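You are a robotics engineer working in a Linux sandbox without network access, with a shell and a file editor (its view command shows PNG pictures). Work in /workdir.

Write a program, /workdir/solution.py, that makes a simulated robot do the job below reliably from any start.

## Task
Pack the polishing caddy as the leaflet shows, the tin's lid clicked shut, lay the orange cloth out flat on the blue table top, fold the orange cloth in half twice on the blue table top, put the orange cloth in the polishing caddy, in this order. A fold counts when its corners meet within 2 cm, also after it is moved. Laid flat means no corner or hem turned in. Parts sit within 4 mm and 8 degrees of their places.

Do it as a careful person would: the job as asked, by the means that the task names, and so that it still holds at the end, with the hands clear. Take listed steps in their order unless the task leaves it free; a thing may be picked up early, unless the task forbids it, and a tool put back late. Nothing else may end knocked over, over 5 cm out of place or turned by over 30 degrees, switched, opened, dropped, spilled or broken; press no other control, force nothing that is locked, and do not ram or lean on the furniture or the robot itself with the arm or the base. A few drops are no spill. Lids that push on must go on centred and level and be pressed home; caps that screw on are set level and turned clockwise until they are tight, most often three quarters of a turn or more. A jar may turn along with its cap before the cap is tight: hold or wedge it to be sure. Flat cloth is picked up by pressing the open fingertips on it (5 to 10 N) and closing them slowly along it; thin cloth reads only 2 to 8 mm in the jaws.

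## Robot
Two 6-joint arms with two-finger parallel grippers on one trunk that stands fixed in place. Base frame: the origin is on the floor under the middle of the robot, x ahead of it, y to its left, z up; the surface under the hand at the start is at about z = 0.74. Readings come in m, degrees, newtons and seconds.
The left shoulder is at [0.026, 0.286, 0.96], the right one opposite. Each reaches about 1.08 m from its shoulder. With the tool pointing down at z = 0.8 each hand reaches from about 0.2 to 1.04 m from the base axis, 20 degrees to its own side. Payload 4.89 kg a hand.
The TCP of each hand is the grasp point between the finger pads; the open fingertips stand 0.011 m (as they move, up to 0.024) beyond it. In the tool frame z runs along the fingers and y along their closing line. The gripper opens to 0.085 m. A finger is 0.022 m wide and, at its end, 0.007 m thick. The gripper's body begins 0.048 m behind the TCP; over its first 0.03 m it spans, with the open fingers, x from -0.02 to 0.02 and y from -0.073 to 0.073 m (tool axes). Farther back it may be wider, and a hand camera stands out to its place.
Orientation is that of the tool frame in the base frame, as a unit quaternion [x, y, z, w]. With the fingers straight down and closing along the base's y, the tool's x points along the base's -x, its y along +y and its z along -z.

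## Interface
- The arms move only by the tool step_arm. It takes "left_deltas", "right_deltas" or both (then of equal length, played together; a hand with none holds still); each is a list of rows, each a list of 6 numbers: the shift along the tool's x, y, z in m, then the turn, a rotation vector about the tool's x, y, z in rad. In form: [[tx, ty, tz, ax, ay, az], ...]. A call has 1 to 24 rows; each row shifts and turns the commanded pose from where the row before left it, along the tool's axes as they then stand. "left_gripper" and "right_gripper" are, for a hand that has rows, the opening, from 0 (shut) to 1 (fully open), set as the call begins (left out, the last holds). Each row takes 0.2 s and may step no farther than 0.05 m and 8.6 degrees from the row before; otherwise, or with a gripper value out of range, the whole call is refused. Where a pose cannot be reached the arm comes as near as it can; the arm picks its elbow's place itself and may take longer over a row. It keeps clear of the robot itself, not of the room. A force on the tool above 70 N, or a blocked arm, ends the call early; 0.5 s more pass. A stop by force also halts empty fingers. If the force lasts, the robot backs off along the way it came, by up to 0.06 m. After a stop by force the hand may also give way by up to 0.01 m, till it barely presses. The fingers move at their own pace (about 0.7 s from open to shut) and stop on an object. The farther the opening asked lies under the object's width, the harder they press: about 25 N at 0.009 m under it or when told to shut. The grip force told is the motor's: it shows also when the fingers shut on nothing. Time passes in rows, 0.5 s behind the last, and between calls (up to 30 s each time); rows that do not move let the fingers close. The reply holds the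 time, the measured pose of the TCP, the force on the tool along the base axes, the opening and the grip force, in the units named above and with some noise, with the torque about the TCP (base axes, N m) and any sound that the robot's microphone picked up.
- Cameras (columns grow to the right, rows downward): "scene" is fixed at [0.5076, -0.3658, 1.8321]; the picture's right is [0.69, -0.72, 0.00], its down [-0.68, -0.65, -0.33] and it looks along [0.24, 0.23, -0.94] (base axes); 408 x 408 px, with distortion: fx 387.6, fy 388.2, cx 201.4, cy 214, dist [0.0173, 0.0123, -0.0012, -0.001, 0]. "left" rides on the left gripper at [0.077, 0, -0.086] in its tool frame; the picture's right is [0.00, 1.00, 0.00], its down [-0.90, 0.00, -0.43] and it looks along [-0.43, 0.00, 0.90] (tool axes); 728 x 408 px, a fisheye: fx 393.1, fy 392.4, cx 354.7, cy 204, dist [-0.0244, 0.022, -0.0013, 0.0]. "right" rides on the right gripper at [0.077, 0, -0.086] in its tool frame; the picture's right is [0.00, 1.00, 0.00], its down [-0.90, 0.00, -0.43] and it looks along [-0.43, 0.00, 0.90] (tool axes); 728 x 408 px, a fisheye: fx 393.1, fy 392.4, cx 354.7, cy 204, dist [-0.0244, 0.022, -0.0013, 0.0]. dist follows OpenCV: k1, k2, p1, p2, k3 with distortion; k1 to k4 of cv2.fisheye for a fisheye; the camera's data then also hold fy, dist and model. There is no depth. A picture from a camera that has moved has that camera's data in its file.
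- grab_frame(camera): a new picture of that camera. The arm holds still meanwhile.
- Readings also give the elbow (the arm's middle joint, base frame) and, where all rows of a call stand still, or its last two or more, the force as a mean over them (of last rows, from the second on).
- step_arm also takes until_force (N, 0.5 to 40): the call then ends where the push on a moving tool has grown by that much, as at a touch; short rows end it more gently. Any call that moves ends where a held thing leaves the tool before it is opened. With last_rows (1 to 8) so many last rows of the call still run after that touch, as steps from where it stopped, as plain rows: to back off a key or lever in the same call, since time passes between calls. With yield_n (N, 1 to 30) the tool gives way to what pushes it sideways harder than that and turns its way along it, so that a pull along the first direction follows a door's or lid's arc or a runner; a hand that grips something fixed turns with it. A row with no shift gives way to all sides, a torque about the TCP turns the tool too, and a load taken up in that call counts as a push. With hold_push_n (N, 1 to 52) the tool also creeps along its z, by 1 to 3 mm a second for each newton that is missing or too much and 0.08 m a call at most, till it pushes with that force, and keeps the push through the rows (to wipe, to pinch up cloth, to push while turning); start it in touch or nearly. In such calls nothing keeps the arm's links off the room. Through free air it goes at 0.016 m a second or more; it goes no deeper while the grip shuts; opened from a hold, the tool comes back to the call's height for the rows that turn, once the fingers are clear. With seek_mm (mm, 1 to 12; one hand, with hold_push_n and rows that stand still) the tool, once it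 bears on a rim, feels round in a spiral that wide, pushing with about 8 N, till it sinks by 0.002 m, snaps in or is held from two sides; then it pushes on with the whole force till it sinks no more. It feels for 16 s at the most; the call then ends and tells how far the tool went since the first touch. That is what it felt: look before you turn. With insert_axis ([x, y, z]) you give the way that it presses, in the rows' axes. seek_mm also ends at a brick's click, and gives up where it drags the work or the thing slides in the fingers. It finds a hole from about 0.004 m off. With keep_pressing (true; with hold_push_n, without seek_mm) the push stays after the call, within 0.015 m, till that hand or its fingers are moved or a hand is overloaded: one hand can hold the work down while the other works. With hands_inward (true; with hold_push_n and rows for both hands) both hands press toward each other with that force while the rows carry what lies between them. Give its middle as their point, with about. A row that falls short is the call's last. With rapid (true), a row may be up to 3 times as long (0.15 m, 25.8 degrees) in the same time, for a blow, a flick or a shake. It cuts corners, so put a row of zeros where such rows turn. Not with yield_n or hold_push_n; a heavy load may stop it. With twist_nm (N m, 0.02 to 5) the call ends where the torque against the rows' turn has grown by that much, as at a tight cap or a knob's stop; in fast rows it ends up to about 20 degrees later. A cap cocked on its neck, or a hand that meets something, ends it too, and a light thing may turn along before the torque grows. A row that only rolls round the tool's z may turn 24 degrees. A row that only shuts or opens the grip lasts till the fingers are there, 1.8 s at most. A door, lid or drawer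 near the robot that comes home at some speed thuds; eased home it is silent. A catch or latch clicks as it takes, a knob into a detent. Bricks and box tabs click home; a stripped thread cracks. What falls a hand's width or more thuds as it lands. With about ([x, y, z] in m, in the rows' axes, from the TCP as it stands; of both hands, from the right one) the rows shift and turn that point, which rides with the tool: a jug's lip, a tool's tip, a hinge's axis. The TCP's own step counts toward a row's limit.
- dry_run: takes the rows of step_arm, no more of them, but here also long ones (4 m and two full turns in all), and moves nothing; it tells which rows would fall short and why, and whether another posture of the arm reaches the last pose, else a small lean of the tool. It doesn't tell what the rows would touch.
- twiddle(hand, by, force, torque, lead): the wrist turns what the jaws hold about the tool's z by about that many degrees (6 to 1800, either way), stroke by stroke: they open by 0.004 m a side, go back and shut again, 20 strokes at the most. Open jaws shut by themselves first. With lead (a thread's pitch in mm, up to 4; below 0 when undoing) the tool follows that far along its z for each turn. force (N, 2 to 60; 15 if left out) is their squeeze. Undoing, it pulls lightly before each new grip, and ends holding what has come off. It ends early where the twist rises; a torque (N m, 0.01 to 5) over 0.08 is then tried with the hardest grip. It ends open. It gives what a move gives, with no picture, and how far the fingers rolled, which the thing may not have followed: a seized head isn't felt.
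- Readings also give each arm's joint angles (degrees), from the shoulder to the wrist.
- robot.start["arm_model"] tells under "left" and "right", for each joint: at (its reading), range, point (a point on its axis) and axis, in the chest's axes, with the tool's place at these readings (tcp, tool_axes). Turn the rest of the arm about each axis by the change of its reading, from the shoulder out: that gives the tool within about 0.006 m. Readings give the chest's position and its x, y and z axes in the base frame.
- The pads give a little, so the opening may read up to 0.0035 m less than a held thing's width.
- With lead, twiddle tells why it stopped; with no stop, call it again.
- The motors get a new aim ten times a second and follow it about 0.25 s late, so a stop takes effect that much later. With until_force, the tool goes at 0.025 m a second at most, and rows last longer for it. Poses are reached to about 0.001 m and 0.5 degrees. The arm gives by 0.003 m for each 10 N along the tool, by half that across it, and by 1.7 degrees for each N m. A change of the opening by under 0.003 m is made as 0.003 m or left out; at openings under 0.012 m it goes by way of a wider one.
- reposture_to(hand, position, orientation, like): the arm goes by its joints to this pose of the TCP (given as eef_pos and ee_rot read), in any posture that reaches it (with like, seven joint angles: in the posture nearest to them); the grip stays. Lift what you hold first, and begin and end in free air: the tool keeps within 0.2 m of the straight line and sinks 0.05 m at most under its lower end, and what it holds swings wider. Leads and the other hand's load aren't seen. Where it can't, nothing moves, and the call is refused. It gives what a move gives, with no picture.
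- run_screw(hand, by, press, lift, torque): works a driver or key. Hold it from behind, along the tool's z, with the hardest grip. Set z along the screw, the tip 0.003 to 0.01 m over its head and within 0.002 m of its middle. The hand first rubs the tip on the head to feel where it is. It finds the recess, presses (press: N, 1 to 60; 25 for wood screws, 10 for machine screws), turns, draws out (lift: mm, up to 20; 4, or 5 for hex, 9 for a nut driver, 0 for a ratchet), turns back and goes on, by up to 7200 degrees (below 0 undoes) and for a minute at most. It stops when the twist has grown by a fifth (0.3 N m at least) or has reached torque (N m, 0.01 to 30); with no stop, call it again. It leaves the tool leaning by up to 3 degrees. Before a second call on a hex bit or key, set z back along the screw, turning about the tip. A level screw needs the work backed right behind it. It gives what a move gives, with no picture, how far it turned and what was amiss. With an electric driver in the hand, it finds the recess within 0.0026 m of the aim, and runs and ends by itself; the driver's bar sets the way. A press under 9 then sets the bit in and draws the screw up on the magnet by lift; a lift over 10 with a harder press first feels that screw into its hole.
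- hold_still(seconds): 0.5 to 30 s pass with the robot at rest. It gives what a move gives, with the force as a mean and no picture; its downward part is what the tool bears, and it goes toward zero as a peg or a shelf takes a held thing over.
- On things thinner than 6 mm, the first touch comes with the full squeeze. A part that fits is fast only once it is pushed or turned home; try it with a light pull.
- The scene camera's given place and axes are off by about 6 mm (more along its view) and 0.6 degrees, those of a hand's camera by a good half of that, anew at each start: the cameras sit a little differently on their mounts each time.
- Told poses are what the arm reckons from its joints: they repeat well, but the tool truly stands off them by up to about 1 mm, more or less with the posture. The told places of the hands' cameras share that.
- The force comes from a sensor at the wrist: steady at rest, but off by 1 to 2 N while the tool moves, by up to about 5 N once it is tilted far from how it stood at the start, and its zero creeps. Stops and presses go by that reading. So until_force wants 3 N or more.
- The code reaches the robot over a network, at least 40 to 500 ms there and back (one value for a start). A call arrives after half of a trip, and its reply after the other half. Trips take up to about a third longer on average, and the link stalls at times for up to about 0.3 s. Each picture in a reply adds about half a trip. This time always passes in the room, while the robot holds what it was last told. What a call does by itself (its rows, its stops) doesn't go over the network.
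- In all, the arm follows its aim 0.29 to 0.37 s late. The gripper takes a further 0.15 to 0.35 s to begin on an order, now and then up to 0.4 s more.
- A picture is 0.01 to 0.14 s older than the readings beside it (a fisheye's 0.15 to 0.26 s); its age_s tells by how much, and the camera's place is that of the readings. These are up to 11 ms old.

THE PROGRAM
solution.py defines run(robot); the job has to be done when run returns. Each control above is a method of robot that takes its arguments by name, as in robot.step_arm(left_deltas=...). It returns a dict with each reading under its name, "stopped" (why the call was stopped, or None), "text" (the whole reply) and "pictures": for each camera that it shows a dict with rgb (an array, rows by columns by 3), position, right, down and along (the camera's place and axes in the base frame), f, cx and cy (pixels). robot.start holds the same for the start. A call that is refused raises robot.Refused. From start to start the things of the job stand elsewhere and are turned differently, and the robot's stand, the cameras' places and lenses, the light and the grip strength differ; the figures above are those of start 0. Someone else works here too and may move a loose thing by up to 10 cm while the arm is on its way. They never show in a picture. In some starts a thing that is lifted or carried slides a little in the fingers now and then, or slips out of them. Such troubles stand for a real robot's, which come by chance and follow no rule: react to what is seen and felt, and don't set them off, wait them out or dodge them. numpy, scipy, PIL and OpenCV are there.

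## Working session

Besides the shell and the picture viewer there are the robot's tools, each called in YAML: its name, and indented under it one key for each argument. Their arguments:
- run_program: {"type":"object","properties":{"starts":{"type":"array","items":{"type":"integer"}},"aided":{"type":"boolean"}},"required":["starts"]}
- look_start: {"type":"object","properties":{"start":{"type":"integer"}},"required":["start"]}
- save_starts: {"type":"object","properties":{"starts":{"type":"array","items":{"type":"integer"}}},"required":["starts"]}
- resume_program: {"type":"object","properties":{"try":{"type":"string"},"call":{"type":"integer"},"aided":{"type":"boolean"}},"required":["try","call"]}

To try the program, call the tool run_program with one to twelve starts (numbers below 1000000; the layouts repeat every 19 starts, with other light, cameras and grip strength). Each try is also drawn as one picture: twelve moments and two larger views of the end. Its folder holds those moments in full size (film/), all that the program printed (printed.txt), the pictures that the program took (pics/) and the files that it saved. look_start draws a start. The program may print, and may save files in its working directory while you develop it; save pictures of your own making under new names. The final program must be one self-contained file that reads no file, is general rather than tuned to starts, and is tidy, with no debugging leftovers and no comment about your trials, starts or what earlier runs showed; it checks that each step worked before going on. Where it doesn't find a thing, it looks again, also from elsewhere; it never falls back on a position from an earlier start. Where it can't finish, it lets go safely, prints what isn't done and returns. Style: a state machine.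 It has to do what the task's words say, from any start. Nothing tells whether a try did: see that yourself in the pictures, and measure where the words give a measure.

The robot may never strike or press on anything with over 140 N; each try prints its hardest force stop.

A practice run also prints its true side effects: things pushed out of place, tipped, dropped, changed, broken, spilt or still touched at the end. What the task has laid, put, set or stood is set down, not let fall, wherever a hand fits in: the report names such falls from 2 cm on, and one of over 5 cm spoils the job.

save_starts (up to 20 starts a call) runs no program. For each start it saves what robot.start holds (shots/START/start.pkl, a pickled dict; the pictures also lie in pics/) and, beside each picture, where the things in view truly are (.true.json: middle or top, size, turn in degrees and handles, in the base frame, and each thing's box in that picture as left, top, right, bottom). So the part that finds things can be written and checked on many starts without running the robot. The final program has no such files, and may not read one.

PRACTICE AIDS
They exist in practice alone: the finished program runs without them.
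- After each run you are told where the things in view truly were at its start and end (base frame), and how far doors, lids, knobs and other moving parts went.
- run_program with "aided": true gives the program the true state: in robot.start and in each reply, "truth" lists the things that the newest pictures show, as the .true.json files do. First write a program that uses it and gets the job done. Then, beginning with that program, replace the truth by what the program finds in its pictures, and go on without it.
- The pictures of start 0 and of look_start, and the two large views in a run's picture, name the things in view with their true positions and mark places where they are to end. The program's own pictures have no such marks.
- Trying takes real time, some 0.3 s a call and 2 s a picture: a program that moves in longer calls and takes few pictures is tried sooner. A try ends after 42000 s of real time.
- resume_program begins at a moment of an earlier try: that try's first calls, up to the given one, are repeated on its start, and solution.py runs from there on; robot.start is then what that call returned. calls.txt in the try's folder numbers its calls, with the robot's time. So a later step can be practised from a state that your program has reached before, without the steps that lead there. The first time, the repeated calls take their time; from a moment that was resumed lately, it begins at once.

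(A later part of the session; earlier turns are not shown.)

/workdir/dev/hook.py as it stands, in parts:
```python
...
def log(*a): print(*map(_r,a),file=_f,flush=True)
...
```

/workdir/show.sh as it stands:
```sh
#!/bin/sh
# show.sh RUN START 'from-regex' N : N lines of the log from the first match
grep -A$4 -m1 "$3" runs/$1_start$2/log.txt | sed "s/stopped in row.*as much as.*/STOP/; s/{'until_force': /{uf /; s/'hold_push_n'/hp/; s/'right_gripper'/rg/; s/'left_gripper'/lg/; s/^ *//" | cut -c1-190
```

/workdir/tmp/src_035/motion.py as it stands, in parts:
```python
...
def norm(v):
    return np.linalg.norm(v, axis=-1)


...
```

run_program:
  starts: [16,35,54,73,92,111,130,149,168,187,206,225]
  aided: true

```text
start 16: the program ran to its end; ended at 279 s after 124 calls; force stops 0; side effects: none; picture: runs/037_start16/film.png
truly, at the start (base frame, m): polishing caddy middle [0.789, -0.351, 0.755], turned 21.0 degrees; wax tin middle [0.74, 0.288, 0.757], turned -71.0 degrees; polish bottle middle [0.84, 0.263, 0.788], turned -67.0 degrees; tire shine bottle middle [0.956, 0.225, 0.783], turned 150.0 degrees; glass cleaner bottle middle [0.62, 0.373, 0.778], turned 99.0 degrees; wax tin lid middle [0.595, 0.231, 0.746], turned -145.0 degrees; orange cloth middle [0.658, 0.021, 0.743], its own corners [[0.52, 0.133, 0.741], [0.546, -0.173, 0.747], [0.639, 0.113, 0.742], [0.827, 0.153, 0.741]], 64% lying open; blue table top top [0.86, -0.02, 0.74], turned -90.0 degrees; polishing caddy top [0.801, -0.383, 0.744], turned 21.0 degrees
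truly, at the end (base frame, m): polishing caddy middle [0.789, -0.351, 0.755], turned 21.0 degrees; wax tin middle [0.74, 0.554, 0.757], turned -63.0 degrees; polish bottle middle [0.84, 0.546, 0.788], turned -70.0 degrees; tire shine bottle middle [0.956, 0.225, 0.783], turned 150.0 degrees; glass cleaner bottle middle [0.636, 0.554, 0.778], turned 71.0 degrees; wax tin lid middle [0.596, 0.553, 0.746], turned -153.0 degrees; orange cloth middle [0.792, -0.385, 0.751], its own corners [[0.699, -0.352, 0.75], [0.695, -0.351, 0.748], [0.698, -0.337, 0.747], [0.702, -0.338, 0.745]], 27% lying open; blue table top top [0.86, -0.02, 0.74], turned -90.0 degrees; polishing caddy top [0.801, -0.383, 0.744], turned 21.0 degrees; caddy leaflet middle [1.102, -0.24, 0.873], turned -102.0 degrees

start 35: the program ran to its end; ended at 284 s after 124 calls; force stops 0; side effects: none; picture: runs/037_start35/film.png
truly, at the start (base frame, m): polishing caddy middle [0.789, -0.351, 0.755], turned 21.0 degrees; wax tin middle [0.74, 0.288, 0.757], turned -71.0 degrees; polish bottle middle [0.84, 0.263, 0.788], turned -67.0 degrees; tire shine bottle middle [0.956, 0.225, 0.783], turned 150.0 degrees; glass cleaner bottle middle [0.62, 0.373, 0.778], turned 99.0 degrees; wax tin lid middle [0.595, 0.231, 0.746], turned -145.0 degrees; orange cloth middle [0.658, 0.021, 0.743], its own corners [[0.52, 0.133, 0.741], [0.546, -0.173, 0.747], [0.639, 0.113, 0.742], [0.827, 0.153, 0.741]], 64% lying open; blue table top top [0.86, -0.02, 0.74], turned -90.0 degrees; polishing caddy top [0.801, -0.383, 0.744], turned 21.0 degrees
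truly, at the end (base frame, m): polishing caddy middle [0.787, -0.349, 0.755], turned 21.0 degrees; wax tin middle [0.739, 0.555, 0.757], turned -63.0 degrees; tire shine bottle middle [0.956, 0.225, 0.783], turned 150.0 degrees; glass cleaner bottle middle [0.652, 0.592, 0.753], turned 160.0 degrees; wax tin lid middle [0.594, 0.554, 0.746], turned -147.0 degrees; orange cloth middle [0.785, -0.383, 0.749], its own corners [[0.7, -0.319, 0.746], [0.712, -0.318, 0.747], [0.695, -0.33, 0.746], [0.695, -0.332, 0.745]], 27% lying open; blue table top top [0.86, -0.02, 0.74], turned -90.0 degrees; polishing caddy top [0.799, -0.381, 0.744], turned 21.0 degrees; caddy leaflet middle [1.102, -0.24, 0.873], turned -102.0 degrees

start 54: the program crashed; ended at 231 s after 107 calls; force stops 0; side effects: pk cloth is still touched; picture: runs/037_start54/film.png
truly, at the start (base frame, m): polishing caddy middle [0.788, -0.352, 0.755], turned 21.0 degrees; wax tin middle [0.74, 0.288, 0.757], turned -71.0 degrees; polish bottle middle [0.84, 0.262, 0.788], turned -67.0 degrees; tire shine bottle middle [0.957, 0.225, 0.783], turned 150.0 degrees; glass cleaner bottle middle [0.621, 0.373, 0.778], turned 99.0 degrees; wax tin lid middle [0.595, 0.231, 0.746], turned -145.0 degrees; orange cloth middle [0.658, 0.02, 0.743], its own corners [[0.52, 0.133, 0.741], [0.546, -0.174, 0.747], [0.639, 0.113, 0.742], [0.828, 0.153, 0.741]], 64% lying open; blue table top top [0.86, -0.02, 0.74], turned -90.0 degrees; polishing caddy top [0.801, -0.383, 0.744], turned 21.0 degrees
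truly, at the end (base frame, m): polishing caddy middle [0.788, -0.352, 0.755], turned 21.0 degrees; wax tin middle [0.74, 0.554, 0.757], turned -63.0 degrees; polish bottle middle [0.84, 0.547, 0.788], turned -65.0 degrees; tire shine bottle middle [0.957, 0.225, 0.783], turned 150.0 degrees; glass cleaner bottle middle [0.636, 0.554, 0.778], turned 57.0 degrees; wax tin lid middle [0.595, 0.552, 0.746], turned -151.0 degrees; orange cloth middle [0.52, 0.223, 0.746], its own corners [[0.433, 0.172, 0.774], [0.432, 0.173, 0.772], [0.431, 0.177, 0.767], [0.436, 0.179, 0.761]], 26% lying open; blue table top top [0.86, -0.02, 0.74], turned -90.0 degrees; polishing caddy top [0.801, -0.383, 0.744], turned 21.0 degrees
Traceback (most recent call last):
  File "solution.py", line 1918, in run
    clear(J); play(J,'inspect_cloth')
              ~~~~^^^^^^^^^^^^^^^^^^^
  File "solution.py", line 1911, in play
    state=getattr(J,state)()
  File "solution.py", line 1834, in g
    try: out=f(J)
             ~^^^
  File "solution.py", line 1645, in take_packet
    self.clamp_overhang(poses, 0.068, 0.031 + self.bite)
    ~~~~~~~~~~~~~~~~~~~^^^^^^^^^^^^^^^^^^^^^^^^^^^^^^^^^
  File "solution.py", line 1519, in clamp_overhang
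    arms.go({h: parted(pose, max(width, 0.003)) for h, pose in poses.items()}, grip=width)
    ~~~~~~~^^^^^^^^^^^^^^^^^^^^^^^^^^^^^^^^^^^^^^^^^^^^^^^^^^^^^^^^^^^^^^^^^^^^^^^^^^^^^^^
  File "solution.py", line 268, in go
    raise Trouble(self.last["stopped"])
<run_path>.Trouble: stopped in row 1 (right hand): the held thing left the tool; the commanded pose is now the measured one

start 73: the program ran to its end; ended at 231 s after 124 calls; force stops 0; side effects: none; picture: runs/037_start73/film.png
truly, at the start (base frame, m): polishing caddy middle [0.788, -0.352, 0.755], turned 21.0 degrees; wax tin middle [0.74, 0.288, 0.757], turned -71.0 degrees; polish bottle middle [0.84, 0.262, 0.788], turned -67.0 degrees; tire shine bottle middle [0.957, 0.225, 0.783], turned 150.0 degrees; glass cleaner bottle middle [0.621, 0.373, 0.778], turned 99.0 degrees; wax tin lid middle [0.595, 0.231, 0.746], turned -145.0 degrees; orange cloth middle [0.658, 0.02, 0.743], its own corners [[0.52, 0.133, 0.741], [0.546, -0.174, 0.747], [0.639, 0.113, 0.742], [0.828, 0.153, 0.741]], 64% lying open; blue table top top [0.86, -0.02, 0.74], turned -90.0 degrees; polishing caddy top [0.801, -0.383, 0.744], turned 21.0 degrees
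truly, at the end (base frame, m): polishing caddy middle [0.788, -0.352, 0.755], turned 21.0 degrees; wax tin middle [0.74, 0.556, 0.757], turned -65.0 degrees; polish bottle middle [0.84, 0.549, 0.788], turned -68.0 degrees; tire shine bottle middle [0.957, 0.225, 0.783], turned 150.0 degrees; glass cleaner bottle middle [0.634, 0.562, 0.778], turned 75.0 degrees; wax tin lid middle [0.595, 0.555, 0.746], turned -150.0 degrees; orange cloth middle [0.788, -0.38, 0.754], its own corners [[0.698, -0.339, 0.749], [0.688, -0.345, 0.745], [0.703, -0.333, 0.746], [0.709, -0.338, 0.745]], 24% lying open; blue table top top [0.86, -0.02, 0.74], turned -90.0 degrees; polishing caddy top [0.801, -0.383, 0.744], turned 21.0 degrees; caddy leaflet middle [1.102, -0.241, 0.873], turned -102.0 degrees

start 92: the program ran to its end; ended at 272 s after 124 calls; force stops 0; side effects: none; picture: runs/037_start92/film.png
truly, at the start (base frame, m): polishing caddy middle [0.789, -0.351, 0.755], turned 21.0 degrees; wax tin middle [0.74, 0.288, 0.757], turned -71.0 degrees; polish bottle middle [0.84, 0.263, 0.788], turned -67.0 degrees; tire shine bottle middle [0.956, 0.225, 0.783], turned 150.0 degrees; glass cleaner bottle middle [0.62, 0.373, 0.778], turned 99.0 degrees; wax tin lid middle [0.595, 0.231, 0.746], turned -145.0 degrees; orange cloth middle [0.658, 0.021, 0.743], its own corners [[0.52, 0.133, 0.741], [0.546, -0.173, 0.747], [0.639, 0.113, 0.742], [0.827, 0.153, 0.741]], 64% lying open; blue table top top [0.86, -0.02, 0.74], turned -90.0 degrees; polishing caddy top [0.801, -0.383, 0.744], turned 21.0 degrees
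truly, at the end (base frame, m): polishing caddy middle [0.789, -0.351, 0.755], turned 21.0 degrees; wax tin middle [0.741, 0.556, 0.757], turned -84.0 degrees; polish bottle middle [0.841, 0.547, 0.788], turned -72.0 degrees; tire shine bottle middle [0.956, 0.225, 0.783], turned 150.0 degrees; glass cleaner bottle middle [0.62, 0.54, 0.778], turned 123.0 degrees; wax tin lid middle [0.54, 0.353, 0.746], turned -147.0 degrees; orange cloth middle [0.797, -0.38, 0.755], its own corners [[0.706, -0.344, 0.749], [0.705, -0.342, 0.747], [0.705, -0.339, 0.746], [0.709, -0.347, 0.745]], 24% lying open; blue table top top [0.86, -0.02, 0.74], turned -90.0 degrees; polishing caddy top [0.801, -0.383, 0.744], turned 21.0 degrees; caddy leaflet middle [1.102, -0.24, 0.873], turned -102.0 degrees

start 111: the program ran to its end; ended at 244 s after 124 calls; force stops 0; side effects: none; picture: runs/037_start111/film.png
truly, at the start (base frame, m): polishing caddy middle [0.789, -0.351, 0.755], turned 21.0 degrees; wax tin middle [0.74, 0.288, 0.757], turned -71.0 degrees; polish bottle middle [0.84, 0.263, 0.788], turned -67.0 degrees; tire shine bottle middle [0.956, 0.225, 0.783], turned 150.0 degrees; glass cleaner bottle middle [0.62, 0.373, 0.778], turned 99.0 degrees; wax tin lid middle [0.595, 0.231, 0.746], turned -145.0 degrees; orange cloth middle [0.658, 0.021, 0.743], its own corners [[0.52, 0.133, 0.741], [0.546, -0.173, 0.747], [0.639, 0.113, 0.742], [0.827, 0.153, 0.741]], 64% lying open; blue table top top [0.86, -0.02, 0.74], turned -90.0 degrees; polishing caddy top [0.801, -0.383, 0.744], turned 21.0 degrees
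truly, at the end (base frame, m): polishing caddy middle [0.789, -0.351, 0.755], turned 21.0 degrees; wax tin middle [0.74, 0.554, 0.757], turned -80.0 degrees; polish bottle middle [0.84, 0.547, 0.788], turned -73.0 degrees; tire shine bottle middle [0.956, 0.225, 0.783], turned 150.0 degrees; glass cleaner bottle middle [0.632, 0.558, 0.778], turned 83.0 degrees; wax tin lid middle [0.591, 0.553, 0.746], turned -156.0 degrees; orange cloth middle [0.793, -0.389, 0.754], its own corners [[0.701, -0.343, 0.75], [0.7, -0.338, 0.749], [0.705, -0.338, 0.747], [0.709, -0.339, 0.745]], 25% lying open; blue table top top [0.86, -0.02, 0.74], turned -90.0 degrees; polishing caddy top [0.801, -0.383, 0.744], turned 21.0 degrees; caddy leaflet middle [1.102, -0.24, 0.873], turned -102.0 degrees

start 130: the program ran to its end; ended at 280 s after 124 calls; force stops 0; side effects: none; picture: runs/037_start130/film.png
truly, at the start (base frame, m): polishing caddy middle [0.788, -0.352, 0.755], turned 21.0 degrees; wax tin middle [0.74, 0.288, 0.757], turned -71.0 degrees; polish bottle middle [0.84, 0.262, 0.788], turned -67.0 degrees; tire shine bottle middle [0.957, 0.225, 0.783], turned 150.0 degrees; glass cleaner bottle middle [0.621, 0.373, 0.778], turned 99.0 degrees; wax tin lid middle [0.595, 0.231, 0.746], turned -145.0 degrees; orange cloth middle [0.658, 0.02, 0.743], its own corners [[0.52, 0.133, 0.741], [0.546, -0.174, 0.747], [0.639, 0.113, 0.742], [0.828, 0.153, 0.741]], 64% lying open; blue table top top [0.86, -0.02, 0.74], turned -90.0 degrees; polishing caddy top [0.801, -0.383, 0.744], turned 21.0 degrees
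truly, at the end (base frame, m): polishing caddy middle [0.788, -0.352, 0.755], turned 21.0 degrees; wax tin middle [0.74, 0.554, 0.757], turned -80.0 degrees; tire shine bottle middle [0.957, 0.225, 0.783], turned 150.0 degrees; glass cleaner bottle middle [0.635, 0.559, 0.778], turned 59.0 degrees; wax tin lid middle [0.595, 0.554, 0.746], turned -151.0 degrees; orange cloth middle [0.789, -0.386, 0.751], its own corners [[0.703, -0.338, 0.748], [0.699, -0.338, 0.745], [0.706, -0.333, 0.745], [0.713, -0.333, 0.746]], 26% lying open; blue table top top [0.86, -0.02, 0.74], turned -90.0 degrees; polishing caddy top [0.801, -0.383, 0.744], turned 21.0 degrees; caddy leaflet middle [1.102, -0.241, 0.873], turned -102.0 degrees

start 149: the program ran to its end; ended at 234 s after 124 calls; force stops 0; side effects: none; picture: runs/037_start149/film.png
truly, at the start (base frame, m): polishing caddy middle [0.788, -0.352, 0.755], turned 21.0 degrees; wax tin middle [0.74, 0.288, 0.757], turned -71.0 degrees; polish bottle middle [0.84, 0.262, 0.788], turned -67.0 degrees; tire shine bottle middle [0.957, 0.225, 0.783], turned 150.0 degrees; glass cleaner bottle middle [0.621, 0.373, 0.778], turned 99.0 degrees; wax tin lid middle [0.595, 0.231, 0.746], turned -145.0 degrees; orange cloth middle [0.658, 0.02, 0.743], its own corners [[0.52, 0.133, 0.741], [0.546, -0.174, 0.747], [0.639, 0.113, 0.742], [0.828, 0.153, 0.741]], 64% lying open; blue table top top [0.86, -0.02, 0.74], turned -90.0 degrees; polishing caddy top [0.801, -0.383, 0.744], turned 21.0 degrees
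truly, at the end (base frame, m): polishing caddy middle [0.788, -0.352, 0.755], turned 21.0 degrees; wax tin middle [0.739, 0.556, 0.757], turned -62.0 degrees; polish bottle middle [0.839, 0.548, 0.788], turned -65.0 degrees; tire shine bottle middle [0.957, 0.225, 0.783], turned 150.0 degrees; glass cleaner bottle middle [0.674, 0.593, 0.753], turned -9.0 degrees; wax tin lid middle [0.594, 0.554, 0.746], turned -147.0 degrees; orange cloth middle [0.789, -0.386, 0.751], its own corners [[0.705, -0.334, 0.75], [0.702, -0.332, 0.749], [0.701, -0.331, 0.747], [0.706, -0.332, 0.745]], 26% lying open; blue table top top [0.86, -0.02, 0.74], turned -90.0 degrees; polishing caddy top [0.801, -0.383, 0.744], turned 21.0 degrees; caddy leaflet middle [1.102, -0.241, 0.873], turned -102.0 degrees

start 168: the program ran to its end; ended at 278 s after 124 calls; force stops 0; side effects: none; picture: runs/037_start168/film.png
truly, at the start (base frame, m): polishing caddy middle [0.788, -0.352, 0.755], turned 21.0 degrees; wax tin middle [0.74, 0.288, 0.757], turned -71.0 degrees; polish bottle middle [0.84, 0.262, 0.788], turned -67.0 degrees; tire shine bottle middle [0.957, 0.225, 0.783], turned 150.0 degrees; glass cleaner bottle middle [0.621, 0.373, 0.778], turned 99.0 degrees; wax tin lid middle [0.595, 0.231, 0.746], turned -145.0 degrees; orange cloth middle [0.658, 0.02, 0.743], its own corners [[0.52, 0.133, 0.741], [0.546, -0.174, 0.747], [0.639, 0.113, 0.742], [0.828, 0.153, 0.741]], 64% lying open; blue table top top [0.86, -0.02, 0.74], turned -90.0 degrees; polishing caddy top [0.801, -0.383, 0.744], turned 21.0 degrees
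truly, at the end (base frame, m): polishing caddy middle [0.788, -0.352, 0.755], turned 21.0 degrees; wax tin middle [0.74, 0.554, 0.757], turned -62.0 degrees; polish bottle middle [0.84, 0.547, 0.788], turned -57.0 degrees; tire shine bottle middle [0.957, 0.225, 0.783], turned 150.0 degrees; glass cleaner bottle middle [0.635, 0.558, 0.778], turned 59.0 degrees; wax tin lid middle [0.595, 0.551, 0.746], turned -149.0 degrees; orange cloth middle [0.79, -0.388, 0.75], its own corners [[0.703, -0.34, 0.75], [0.7, -0.338, 0.748], [0.699, -0.333, 0.745], [0.693, -0.34, 0.745]], 28% lying open; blue table top top [0.86, -0.02, 0.74], turned -90.0 degrees; polishing caddy top [0.801, -0.383, 0.744], turned 21.0 degrees; caddy leaflet middle [1.102, -0.241, 0.873], turned -102.0 degrees

start 187: the program ran to its end; ended at 262 s after 124 calls; force stops 0; side effects: none; picture: runs/037_start187/film.png
truly, at the start (base frame, m): polishing caddy middle [0.788, -0.352, 0.755], turned 21.0 degrees; wax tin middle [0.74, 0.288, 0.757], turned -71.0 degrees; polish bottle middle [0.84, 0.262, 0.788], turned -67.0 degrees; tire shine bottle middle [0.957, 0.225, 0.783], turned 150.0 degrees; glass cleaner bottle middle [0.621, 0.373, 0.778], turned 99.0 degrees; wax tin lid middle [0.595, 0.231, 0.746], turned -145.0 degrees; orange cloth middle [0.658, 0.02, 0.743], its own corners [[0.52, 0.133, 0.741], [0.546, -0.174, 0.747], [0.639, 0.113, 0.742], [0.828, 0.153, 0.741]], 64% lying open; blue table top top [0.86, -0.02, 0.74], turned -90.0 degrees; polishing caddy top [0.801, -0.383, 0.744], turned 21.0 degrees
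truly, at the end (base frame, m): polishing caddy middle [0.788, -0.352, 0.755], turned 21.0 degrees; wax tin middle [0.741, 0.555, 0.757], turned -74.0 degrees; tire shine bottle middle [0.957, 0.225, 0.783], turned 150.0 degrees; glass cleaner bottle middle [0.636, 0.555, 0.778], turned 72.0 degrees; wax tin lid middle [0.595, 0.553, 0.746], turned -152.0 degrees; orange cloth middle [0.792, -0.386, 0.749], its own corners [[0.706, -0.328, 0.749], [0.695, -0.332, 0.745], [0.71, -0.326, 0.746], [0.704, -0.334, 0.745]], 27% lying open; blue table top top [0.86, -0.02, 0.74], turned -90.0 degrees; polishing caddy top [0.801, -0.383, 0.744], turned 21.0 degrees; caddy leaflet middle [1.102, -0.241, 0.873], turned -102.0 degrees

start 206: the program ran to its end; ended at 288 s after 124 calls; force stops 0; side effects: none; picture: runs/037_start206/film.png
truly, at the start (base frame, m): polishing caddy middle [0.789, -0.351, 0.755], turned 21.0 degrees; wax tin middle [0.74, 0.288, 0.757], turned -71.0 degrees; polish bottle middle [0.84, 0.263, 0.788], turned -67.0 degrees; tire shine bottle middle [0.956, 0.225, 0.783], turned 150.0 degrees; glass cleaner bottle middle [0.62, 0.373, 0.778], turned 99.0 degrees; wax tin lid middle [0.595, 0.231, 0.746], turned -145.0 degrees; orange cloth middle [0.658, 0.021, 0.743], its own corners [[0.52, 0.133, 0.741], [0.546, -0.173, 0.747], [0.639, 0.113, 0.742], [0.827, 0.153, 0.741]], 64% lying open; blue table top top [0.86, -0.02, 0.74], turned -90.0 degrees; polishing caddy top [0.801, -0.383, 0.744], turned 21.0 degrees
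truly, at the end (base frame, m): polishing caddy middle [0.789, -0.351, 0.755], turned 21.0 degrees; wax tin middle [0.74, 0.554, 0.757], turned -81.0 degrees; tire shine bottle middle [0.956, 0.225, 0.783], turned 150.0 degrees; glass cleaner bottle middle [0.634, 0.56, 0.778], turned 53.0 degrees; wax tin lid middle [0.595, 0.551, 0.746], turned -149.0 degrees; orange cloth middle [0.795, -0.384, 0.751], its own corners [[0.711, -0.334, 0.75], [0.703, -0.338, 0.749], [0.701, -0.336, 0.747], [0.707, -0.336, 0.745]], 27% lying open; blue table top top [0.86, -0.02, 0.74], turned -90.0 degrees; polishing caddy top [0.801, -0.383, 0.744], turned 21.0 degrees; caddy leaflet middle [1.102, -0.24, 0.873], turned -102.0 degrees

start 225: the program ran to its end; ended at 233 s after 124 calls; force stops 0; side effects: none; picture: runs/037_start225/film.png
truly, at the start (base frame, m): polishing caddy middle [0.788, -0.352, 0.755], turned 21.0 degrees; wax tin middle [0.74, 0.288, 0.757], turned -71.0 degrees; polish bottle middle [0.84, 0.262, 0.788], turned -67.0 degrees; tire shine bottle middle [0.957, 0.225, 0.783], turned 150.0 degrees; glass cleaner bottle middle [0.621, 0.373, 0.778], turned 99.0 degrees; wax tin lid middle [0.595, 0.231, 0.746], turned -145.0 degrees; orange cloth middle [0.658, 0.02, 0.743], its own corners [[0.52, 0.133, 0.741], [0.546, -0.174, 0.747], [0.639, 0.113, 0.742], [0.828, 0.153, 0.741]], 64% lying open; blue table top top [0.86, -0.02, 0.74], turned -90.0 degrees; polishing caddy top [0.801, -0.383, 0.744], turned 21.0 degrees
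truly, at the end (base frame, m): polishing caddy middle [0.788, -0.352, 0.755], turned 21.0 degrees; wax tin middle [0.74, 0.556, 0.757], turned -62.0 degrees; polish bottle middle [0.839, 0.548, 0.788], turned -66.0 degrees; tire shine bottle middle [0.957, 0.225, 0.783], turned 150.0 degrees; glass cleaner bottle middle [0.635, 0.557, 0.778], turned 93.0 degrees; wax tin lid middle [0.595, 0.555, 0.746], turned -148.0 degrees; orange cloth middle [0.791, -0.386, 0.751], its own corners [[0.702, -0.335, 0.75], [0.698, -0.337, 0.749], [0.701, -0.334, 0.747], [0.706, -0.335, 0.745]], 26% lying open; blue table top top [0.86, -0.02, 0.74], turned -90.0 degrees; polishing caddy top [0.801, -0.383, 0.744], turned 21.0 degrees; caddy leaflet middle [1.102, -0.241, 0.873], turned -102.0 degrees
```

```bash
cd /workdir && cat > an23.py <<'E'
"""per try: variant, top-bottom offset (along the strip, across) and max gap at each stage"""
import sys,glob,re,ast,numpy as np
own=lambda l:np.array(ast.literal_eval(re.search(r'own (\[\[.*?\]\])',l)[1]),float)
gap=lambda C:int(max(np.linalg.norm(a-b) for a in C for b in C))
def block(L,name,last=False):
    k=[i for i,l in enumerate(L) if l.startswith('== '+name)]
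    if not k: return []
    k=k[-1 if last else 0]; e=next((i for i in range(k+1,len(L)) if L[i].startswith('== ')),len(L)); return L[k:e]
for r in sys.argv[1:]:
  for f in sorted(glob.glob(f'runs/{r}_start*/log.txt'),key=lambda f:int(re.search(r'start(\d+)',f)[1])):
    L=open(f).read().split('\n'); var=L[0][4:] if L[0].startswith('VAR') else ''
    cl=lambda B:[l for l in B if 'CLOTH own' in l or 'END own' in l]
    try:
        S=own(cl(block(L,'pull_strip',1))[-1]); o=np.argsort(S[:,0]); n,fa=o[:2],o[2:]; n=n[np.argsort(S[n,2])]; fa=fa[np.argsort(S[fa,2])]
        B=block(L,'fold_again',1); F=own(cl(B)[-1]); top=re.search(r'top ([\d.]+)',cl(B)[-1])[1]
        W=own(cl(block(L,'swing_packet',1))[-1]); E=own(cl(L)[-1])
        c=[own(B[i+1]) for i,l in enumerate(B[:-1]) if 'clamp_overhang' in l and B[i+1].startswith('  c own')]
        d=lambda C:(C[n].mean(0)-C[fa].mean(0))[:2]; R=np.array([[np.cos(1.83),np.sin(1.83)],[-np.sin(1.83),np.cos(1.83)]]).T
        print(f[5:-8].replace('_start','/').ljust(8),var,'z',S[n,2].astype(int),'push',(c[0]-S)[n,1].astype(int),'| fold2',d(F).round(),'g',gap(F),'moved',(F[fa]-S[fa]).mean(0)[:2].round(),'top',top,'| swing',(R@d(W)).round(),'g',gap(W),'| end g',gap(E))
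    except Exception as e: print(f,var,'incomplete',repr(e))
E
python3 an23.py 037; python3 tmp/ov2.py fold_again,end 037 16 35 73 92 111 130 149 168 187 206 225; python3 -c "
import cv2; im=cv2.imread('tmp/m.png'); cv2.imwrite('tmp/m.png',cv2.resize(im,None,fx=.85,fy=.85,interpolation=cv2.INTER_AREA))"
```

```text
037/16   {'H': (0.1, 0.135), 'lb': 0.007} z [728 731] push [0 0] | fold2 [6. 3.] g 11 moved [-4. -2.] top 0.771 | swing [5. 3.] g 11 | end g 15
037/35   {'H': (0.1, 0.135), 'lb': 0.007} z [726 731] push [0 0] | fold2 [-11.  -8.] g 22 moved [9. 2.] top 0.766 | swing [-11. -11.] g 22 | end g 22
037/54   {'H': (0.1, 0.135), 'lb': 0.007} z [727 733] push [0 0] | fold2 [ 8. -1.] g 11 moved [-6. -2.] top 0.767 | swing [ 7. -1.] g 9 | end g 15
037/73   {'H': (0.115, 0.135), 'lb': 0.007} z [726 730] push [0 0] | fold2 [6. 0.] g 9 moved [-0. -1.] top 0.78 | swing [16.  4.] g 23 | end g 22
037/92   {'H': (0.115, 0.135), 'lb': 0.007} z [726 731] push [0 0] | fold2 [ 2. -2.] g 9 moved [-2. -2.] top 0.765 | swing [ 2. -3.] g 8 | end g 9
037/111  {'H': (0.115, 0.135), 'lb': 0.007} z [724 729] push [2 0] | fold2 [ 4. -4.] g 13 moved [-2. -2.] top 0.768 | swing [ 6. -4.] g 13 | end g 10
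037/130  {'H': (0.1, 0.12), 'lb': 0.007} z [727 731] push [0 0] | fold2 [ 4. -4.] g 11 moved [0. 0.] top 0.768 | swing [ 4. -4.] g 10 | end g 14
037/149  {'H': (0.1, 0.12), 'lb': 0.007} z [728 732] push [0 0] | fold2 [-2. -3.] g 11 moved [ 0. -2.] top 0.767 | swing [-2. -4.] g 10 | end g 5
037/168  {'H': (0.1, 0.12), 'lb': 0.007} z [726 730] push [0 0] | fold2 [0. 0.] g 9 moved [-2. -2.] top 0.765 | swing [0. 0.] g 8 | end g 11
037/187  {'H': (0.117, 0.117), 'lb': 0.007} z [728 732] push [0 0] | fold2 [-0. -3.] g 9 moved [5. 0.] top 0.766 | swing [10. -1.] g 15 | end g 16
037/206  {'H': (0.117, 0.117), 'lb': 0.007} z [730 733] push [0 0] | fold2 [-5. -2.] g 11 moved [-0. -2.] top 0.767 | swing [-4. -4.] g 10 | end g 10
037/225  {'H': (0.117, 0.117), 'lb': 0.007} z [728 731] push [0 0] | fold2 [ 4. -4.] g 12 moved [ 0. -0.] top 0.774 | swing [ 5. -3.] g 11 | end g 9
```

View /workdir/tmp/m.png

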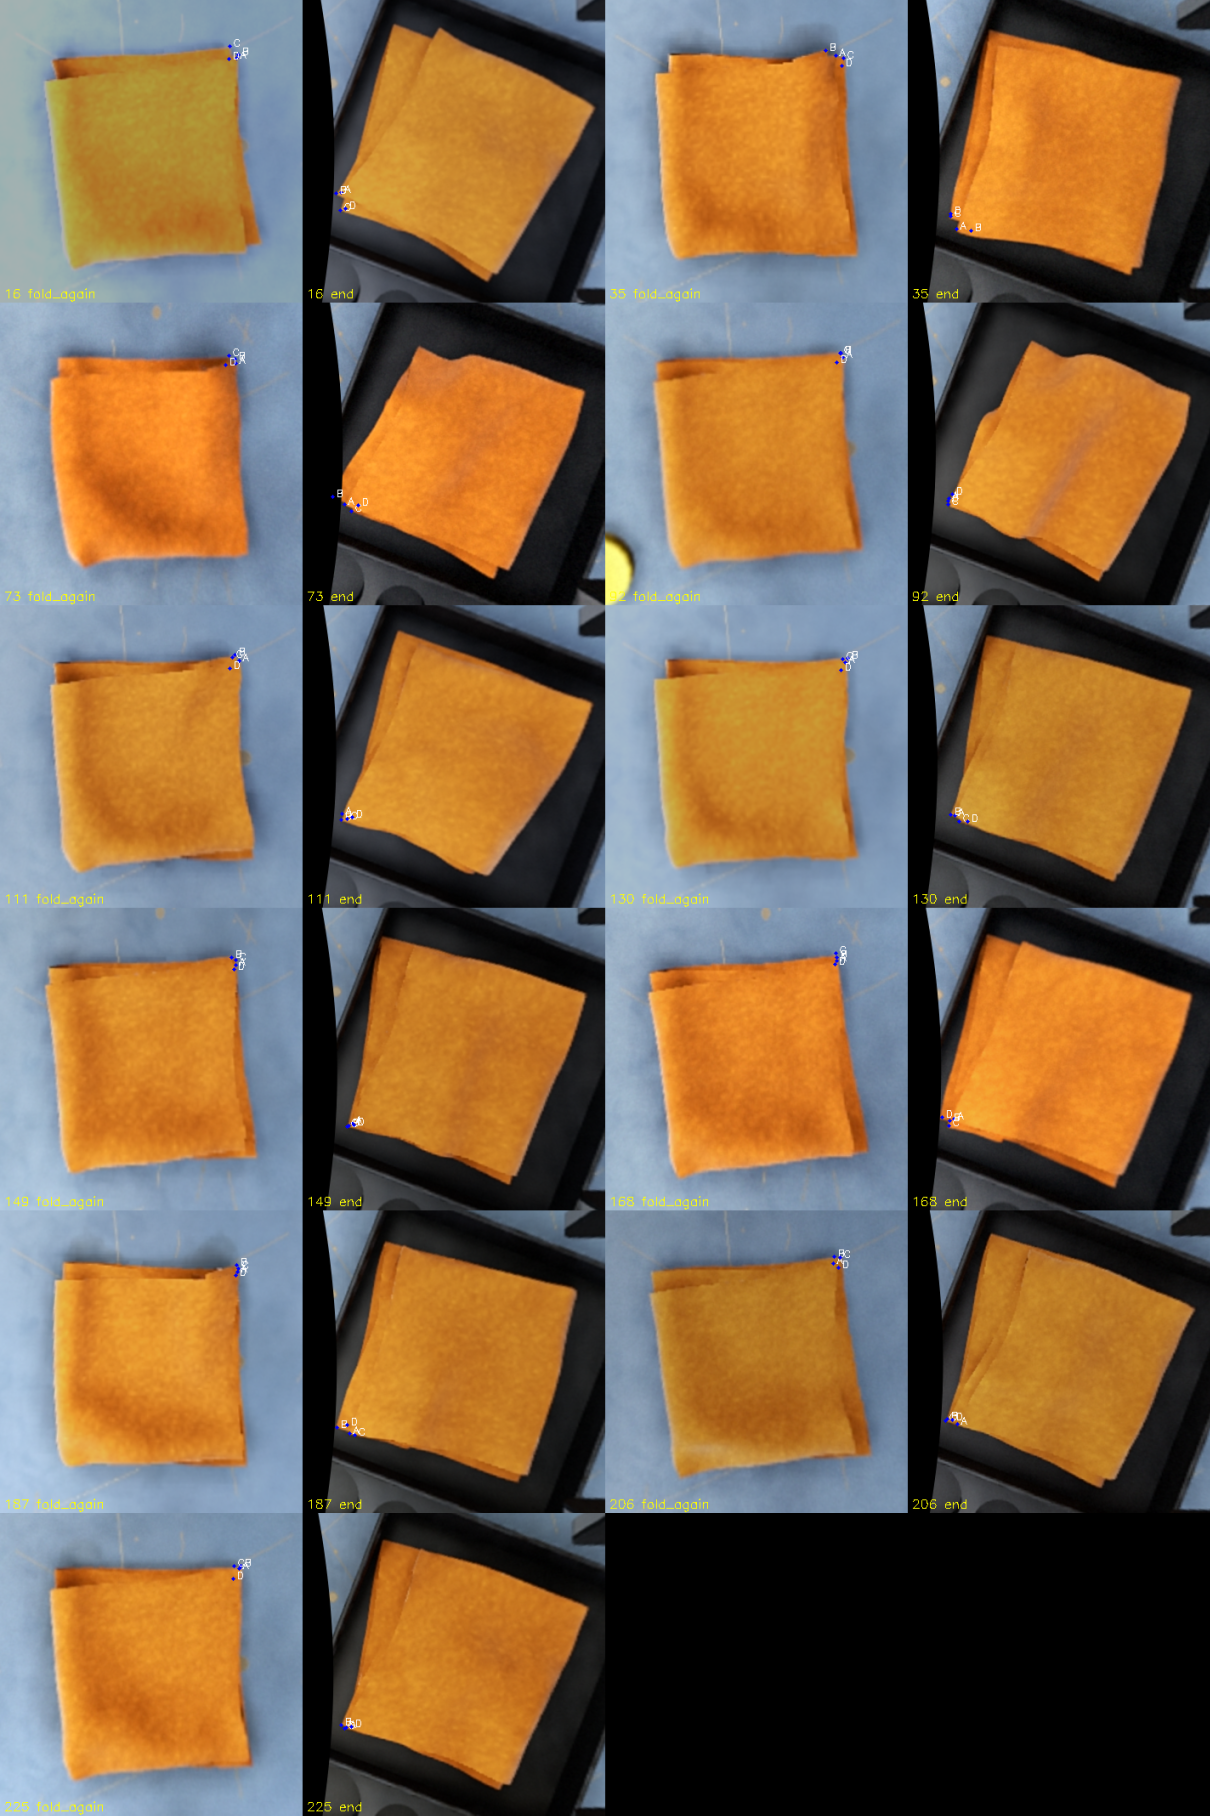

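```bash
cd /workdir && for s in 35 187 149; do echo "--- $s"; awk '/^== fold_again/{f=1} /^== swing/{exit} f' runs/037_start$s/log.txt | grep -E "^#|c own" | sed -E "s/\{[^}]*\}//; s/ F\[[^]]*\]//g; s/open.*top/top/" | cut -c1-150 | sed -n '3,26p'; done; ./show.sh 037 54 '^== take_packet' 40 | tail -14
```

```text
--- 35
#70 t168.0 hop 8  l [0.4384, 0.3478, 0.7495] w0.0764 r [0.4365, 0.1481, 0.7484] w0.0764
  c own [[440, 168, 726], [437, 170, 731], [749, 162, 745], [748, 169, 743]] top 0.757 gap 312
#71 t170.0 clamp_overhang 5  l [0.4433, 0.2979, 0.7497] w0.0764 r [0.4418, 0.198, 0.748] w0.0764
  c own [[440, 168, 726], [437, 170, 731], [749, 162, 745], [748, 169, 743]] top 0.757 gap 312
#72 t172.1 clamp_overhang 5  l [0.443, 0.2981, 0.7878] w0.0764 r [0.442, 0.1977, 0.7865] w0.0764
  c own [[436, 172, 761], [436, 174, 762], [749, 162, 745], [748, 169, 743]] top 0.762 gap 313
#73 t173.9 clamp_overhang 1  l [0.4416, 0.3137, 0.7787] w0.0424 r [0.4404, 0.1818, 0.7773] w0.0424
  c own [[435, 184, 760], [436, 181, 765], [749, 162, 745], [748, 169, 743]] top 0.765 gap 315
#74 t175.7 clamp_overhang 1  l [0.4412, 0.3204, 0.7732] w0.0265 r [0.4397, 0.1758, 0.7718] w0.0265
  c own [[435, 184, 760], [436, 181, 765], [749, 162, 745], [748, 169, 743]] top 0.765 gap 315
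#75 t177.4 clamp_overhang 1  l [0.4414, 0.3238, 0.7677] w0.0133 r [0.4393, 0.1712, 0.7668] w0.0133
  c own [[435, 183, 760], [436, 179, 765], [749, 162, 745], [748, 169, 743]] top 0.765 gap 315
#76 t179.2 clamp_overhang 1  l [0.4404, 0.3272, 0.7642] w0.0021 r [0.439, 0.1683, 0.7623] w0.0023
  c own [[434, 177, 755], [435, 174, 758], [749, 162, 745], [748, 169, 743]] top 0.758 gap 315
#77 t180.8 clamp_overhang 2  l [0.4404, 0.3272, 0.7642] w0.0021 r [0.439, 0.1683, 0.7623] w0.0023
  c own [[434, 177, 755], [435, 174, 758], [749, 162, 745], [748, 169, 743]] top 0.758 gap 315
#78 t186.5 fold_again 24  l [0.7579, 0.323, 0.7706] w0.0021 r [0.7374, 0.1583, 0.7688] w0.0023
  c own [[744, 167, 761], [738, 163, 763], [758, 164, 744], [757, 171, 743]] top 0.766 gap 28
#79 t188.5 unclamp 2  l [0.7581, 0.3205, 0.7766] w0.0179 r [0.7368, 0.1625, 0.7742] w0.0185
  c own [[752, 164, 762], [741, 161, 764], [758, 164, 744], [757, 171, 742]] top 0.766 gap 28
#80 t190.3 fold_again 4  l [0.7624, 0.3621, 0.7768] w0.0179 r [0.7416, 0.1208, 0.7748] w0.0185
  c own [[751, 162, 746], [742, 157, 750], [758, 164, 743], [757, 171, 741]] top 0.766 gap 22
#81 t191.8 fold_again 2  l [0.762, 0.3618, 0.8677] w0.0179 r [0.7412, 0.1207, 0.8649] w0.0185
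  c own [[751, 162, 746], [742, 157, 750], [758, 164, 743], [757, 171, 741]] top 0.766 gap 22
--- 187
#70 t157.5 hop 8  l [0.4378, 0.3448, 0.7495] w0.076 r [0.4379, 0.1467, 0.7469] w0.0765
  c own [[440, 165, 728], [438, 167, 732], [751, 161, 746], [749, 168, 743]] top 0.757 gap 313
#71 t159.3 clamp_overhang 5  l [0.4429, 0.2943, 0.7491] w0.076 r [0.4431, 0.1961, 0.7464] w0.0765
  c own [[440, 165, 728], [438, 167, 732], [751, 161, 746], [749, 168, 743]] top 0.757 gap 313
#72 t161.2 clamp_overhang 5  l [0.4428, 0.2943, 0.7874] w0.076 r [0.4428, 0.1961, 0.7846] w0.0765
  c own [[438, 169, 762], [437, 171, 762], [751, 161, 746], [749, 168, 743]] top 0.762 gap 314
#73 t162.9 clamp_overhang 1  l [0.4413, 0.3111, 0.7782] w0.0419 r [0.4415, 0.1798, 0.7753] w0.0424
  c own [[436, 179, 759], [436, 178, 762], [751, 161, 745], [749, 168, 743]] top 0.762 gap 315
#74 t164.6 clamp_overhang 1  l [0.4412, 0.3171, 0.7729] w0.0259 r [0.4404, 0.1738, 0.7702] w0.0264
  c own [[436, 178, 759], [435, 177, 762], [751, 161, 745], [749, 168, 743]] top 0.762 gap 316
#75 t166.3 clamp_overhang 1  l [0.44, 0.3212, 0.7676] w0.0131 r [0.4405, 0.1696, 0.7649] w0.0131
  c own [[437, 177, 759], [436, 176, 763], [751, 161, 745], [749, 168, 743]] top 0.763 gap 315
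#76 t167.9 clamp_overhang 1  l [0.44, 0.3233, 0.7638] w0.0024 r [0.4405, 0.1676, 0.7608] w0.0024
  c own [[436, 175, 756], [435, 173, 758], [751, 161, 745], [749, 168, 743]] top 0.76 gap 316
#77 t169.2 clamp_overhang 2  l [0.44, 0.3233, 0.7638] w0.0024 r [0.4405, 0.1676, 0.7608] w0.0024
  c own [[436, 175, 756], [435, 173, 758], [751, 161, 745], [749, 168, 743]] top 0.76 gap 316
#78 t174.9 fold_again 24  l [0.7551, 0.3224, 0.7698] w0.0024 r [0.7383, 0.1611, 0.7692] w0.0024
  c own [[747, 168, 764], [741, 165, 765], [756, 161, 744], [754, 168, 742]] top 0.768 gap 26
#79 t176.8 unclamp 2  l [0.7551, 0.3221, 0.7767] w0.0184 r [0.7383, 0.1633, 0.7745] w0.0176
  c own [[753, 166, 764], [748, 162, 766], [756, 162, 744], [754, 168, 742]] top 0.767 gap 25
#80 t178.4 fold_again 4  l [0.7592, 0.3632, 0.7767] w0.0184 r [0.7424, 0.1217, 0.7744] w0.0176
  c own [[755, 165, 746], [754, 159, 745], [756, 162, 743], [754, 168, 741]] top 0.766 gap 9
#81 t179.8 fold_again 2  l [0.7594, 0.363, 0.8663] w0.0184 r [0.7424, 0.1221, 0.8639] w0.0176
  c own [[755, 165, 746], [754, 159, 745], [756, 162, 743], [754, 168, 741]] top 0.766 gap 9
--- 149
#70 t140.7 hop 8  l [0.4377, 0.3044, 0.749] w0.076 r [0.4392, 0.103, 0.7489] w0.076
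  c own [[440, 126, 728], [438, 126, 732], [751, 122, 744], [749, 131, 742]] top 0.756 gap 313
#71 t142.4 clamp_overhang 5  l [0.443, 0.2552, 0.7489] w0.076 r [0.4448, 0.153, 0.7497] w0.076
  c own [[440, 126, 728], [438, 126, 732], [751, 122, 744], [749, 131, 742]] top 0.756 gap 313
#72 t144.0 clamp_overhang 5  l [0.4435, 0.2555, 0.7871] w0.076 r [0.4448, 0.1528, 0.7877] w0.076
  c own [[438, 131, 762], [438, 131, 764], [751, 122, 744], [749, 131, 742]] top 0.765 gap 313
#73 t145.5 clamp_overhang 1  l [0.4411, 0.2715, 0.778] w0.0421 r [0.4432, 0.1369, 0.7782] w0.0421
  c own [[436, 142, 760], [438, 136, 766], [751, 122, 744], [749, 131, 742]] top 0.766 gap 316
#74 t146.9 clamp_overhang 1  l [0.4408, 0.277, 0.7726] w0.0261 r [0.4426, 0.1312, 0.7731] w0.0261
  c own [[436, 142, 760], [438, 137, 767], [751, 122, 744], [749, 131, 742]] top 0.767 gap 316
#75 t148.4 clamp_overhang 1  l [0.4404, 0.2815, 0.7674] w0.0129 r [0.4422, 0.1263, 0.768] w0.0133
  c own [[435, 138, 760], [437, 135, 766], [751, 122, 744], [749, 131, 742]] top 0.766 gap 316
#76 t149.8 clamp_overhang 1  l [0.44, 0.2838, 0.763] w0.002 r [0.4418, 0.1242, 0.7641] w0.0023
  c own [[435, 135, 757], [437, 131, 760], [751, 122, 744], [749, 131, 742]] top 0.76 gap 316
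#77 t150.9 clamp_overhang 2  l [0.44, 0.2838, 0.7631] w0.002 r [0.4418, 0.1242, 0.7641] w0.0023
  c own [[435, 135, 757], [437, 131, 760], [751, 122, 744], [749, 131, 742]] top 0.76 gap 316
#78 t156.4 fold_again 24  l [0.756, 0.2849, 0.7696] w0.002 r [0.7393, 0.1189, 0.7709] w0.0023
  c own [[747, 129, 763], [742, 125, 765], [751, 121, 743], [750, 129, 742]] top 0.768 gap 24
#79 t157.4 unclamp 2  l [0.7558, 0.2827, 0.7761] w0.0179 r [0.7386, 0.1218, 0.7761] w0.0183
  c own [[747, 130, 763], [743, 126, 765], [751, 121, 743], [750, 129, 741]] top 0.767 gap 25
#80 t158.9 fold_again 4  l [0.7594, 0.324, 0.7764] w0.0179 r [0.7428, 0.0798, 0.7758] w0.0183
  c own [[750, 125, 746], [747, 119, 745], [751, 121, 743], [750, 129, 741]] top 0.767 gap 11
#81 t160.2 fold_again 2  l [0.7595, 0.324, 0.8668] w0.0179 r [0.7427, 0.0799, 0.8664] w0.0183
  c own [[750, 125, 746], [747, 119, 745], [751, 121, 743], [750, 129, 741]] top 0.767 gap 11
c own [[429, 164, 736], [427, 166, 734], [427, 172, 733], [434, 172, 733]] open 0.27 top 0.767 gap 9
#104 t225.9 clamp_overhang 4 {} r [0.4422, 0.1951, 0.7831] F[-0.5, 2.4, -1.1] w0.0684
c own [[434, 172, 775], [432, 173, 773], [430, 177, 767], [437, 176, 763]] open 0.26 top 0.775 gap 13
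#105 t227.6 clamp_overhang 1 {rg: 0.49} r [0.442, 0.1831, 0.7754] F[-0.7, 2.3, -0.6] w0.0424
c own [[435, 173, 777], [433, 174, 774], [431, 178, 768], [438, 179, 762]] open 0.26 top 0.777 gap 16
#106 t229.4 clamp_overhang 1 {rg: 0.31} r [0.4407, 0.1772, 0.7699] F[-0.7, 2.2, -0.7] w0.0264
c own [[434, 175, 776], [432, 175, 773], [430, 179, 767], [436, 180, 762]] open 0.26 top 0.776 gap 15
#107 t231.2 clamp_overhang 1 {rg: 0.15} r [0.4403, 0.173, 0.765] F[-0.5, 2.4, -0.3] w0.0128 stopped in row 1 (right hand): the held thing left the tool; the commanded pose is now the measure
c own [[433, 172, 774], [432, 173, 772], [431, 177, 767], [436, 179, 761]] open 0.26 top 0.774 gap 15
!! TROUBLE Trouble('stopped in row 1 (right hand): the held thing left the tool; the commanded pose is now the measured one')
caddy [0.789, -0.351, 21.0] err [1.0, 1.0] 0.0
seen [[584, 124], [626, 271], [464, 319], [428, 166]] area 0.0265 edge 0.46 shape 2
err [[5.8, 0.2], [13.8, 3.2], [2.8, 2.2], [-4.2, -6.8]]
CLOTH own [[433, 172, 774], [432, 173, 772], [431, 177, 767], [436, 179, 761]] open 0.26 top 0.774 gap 15
```

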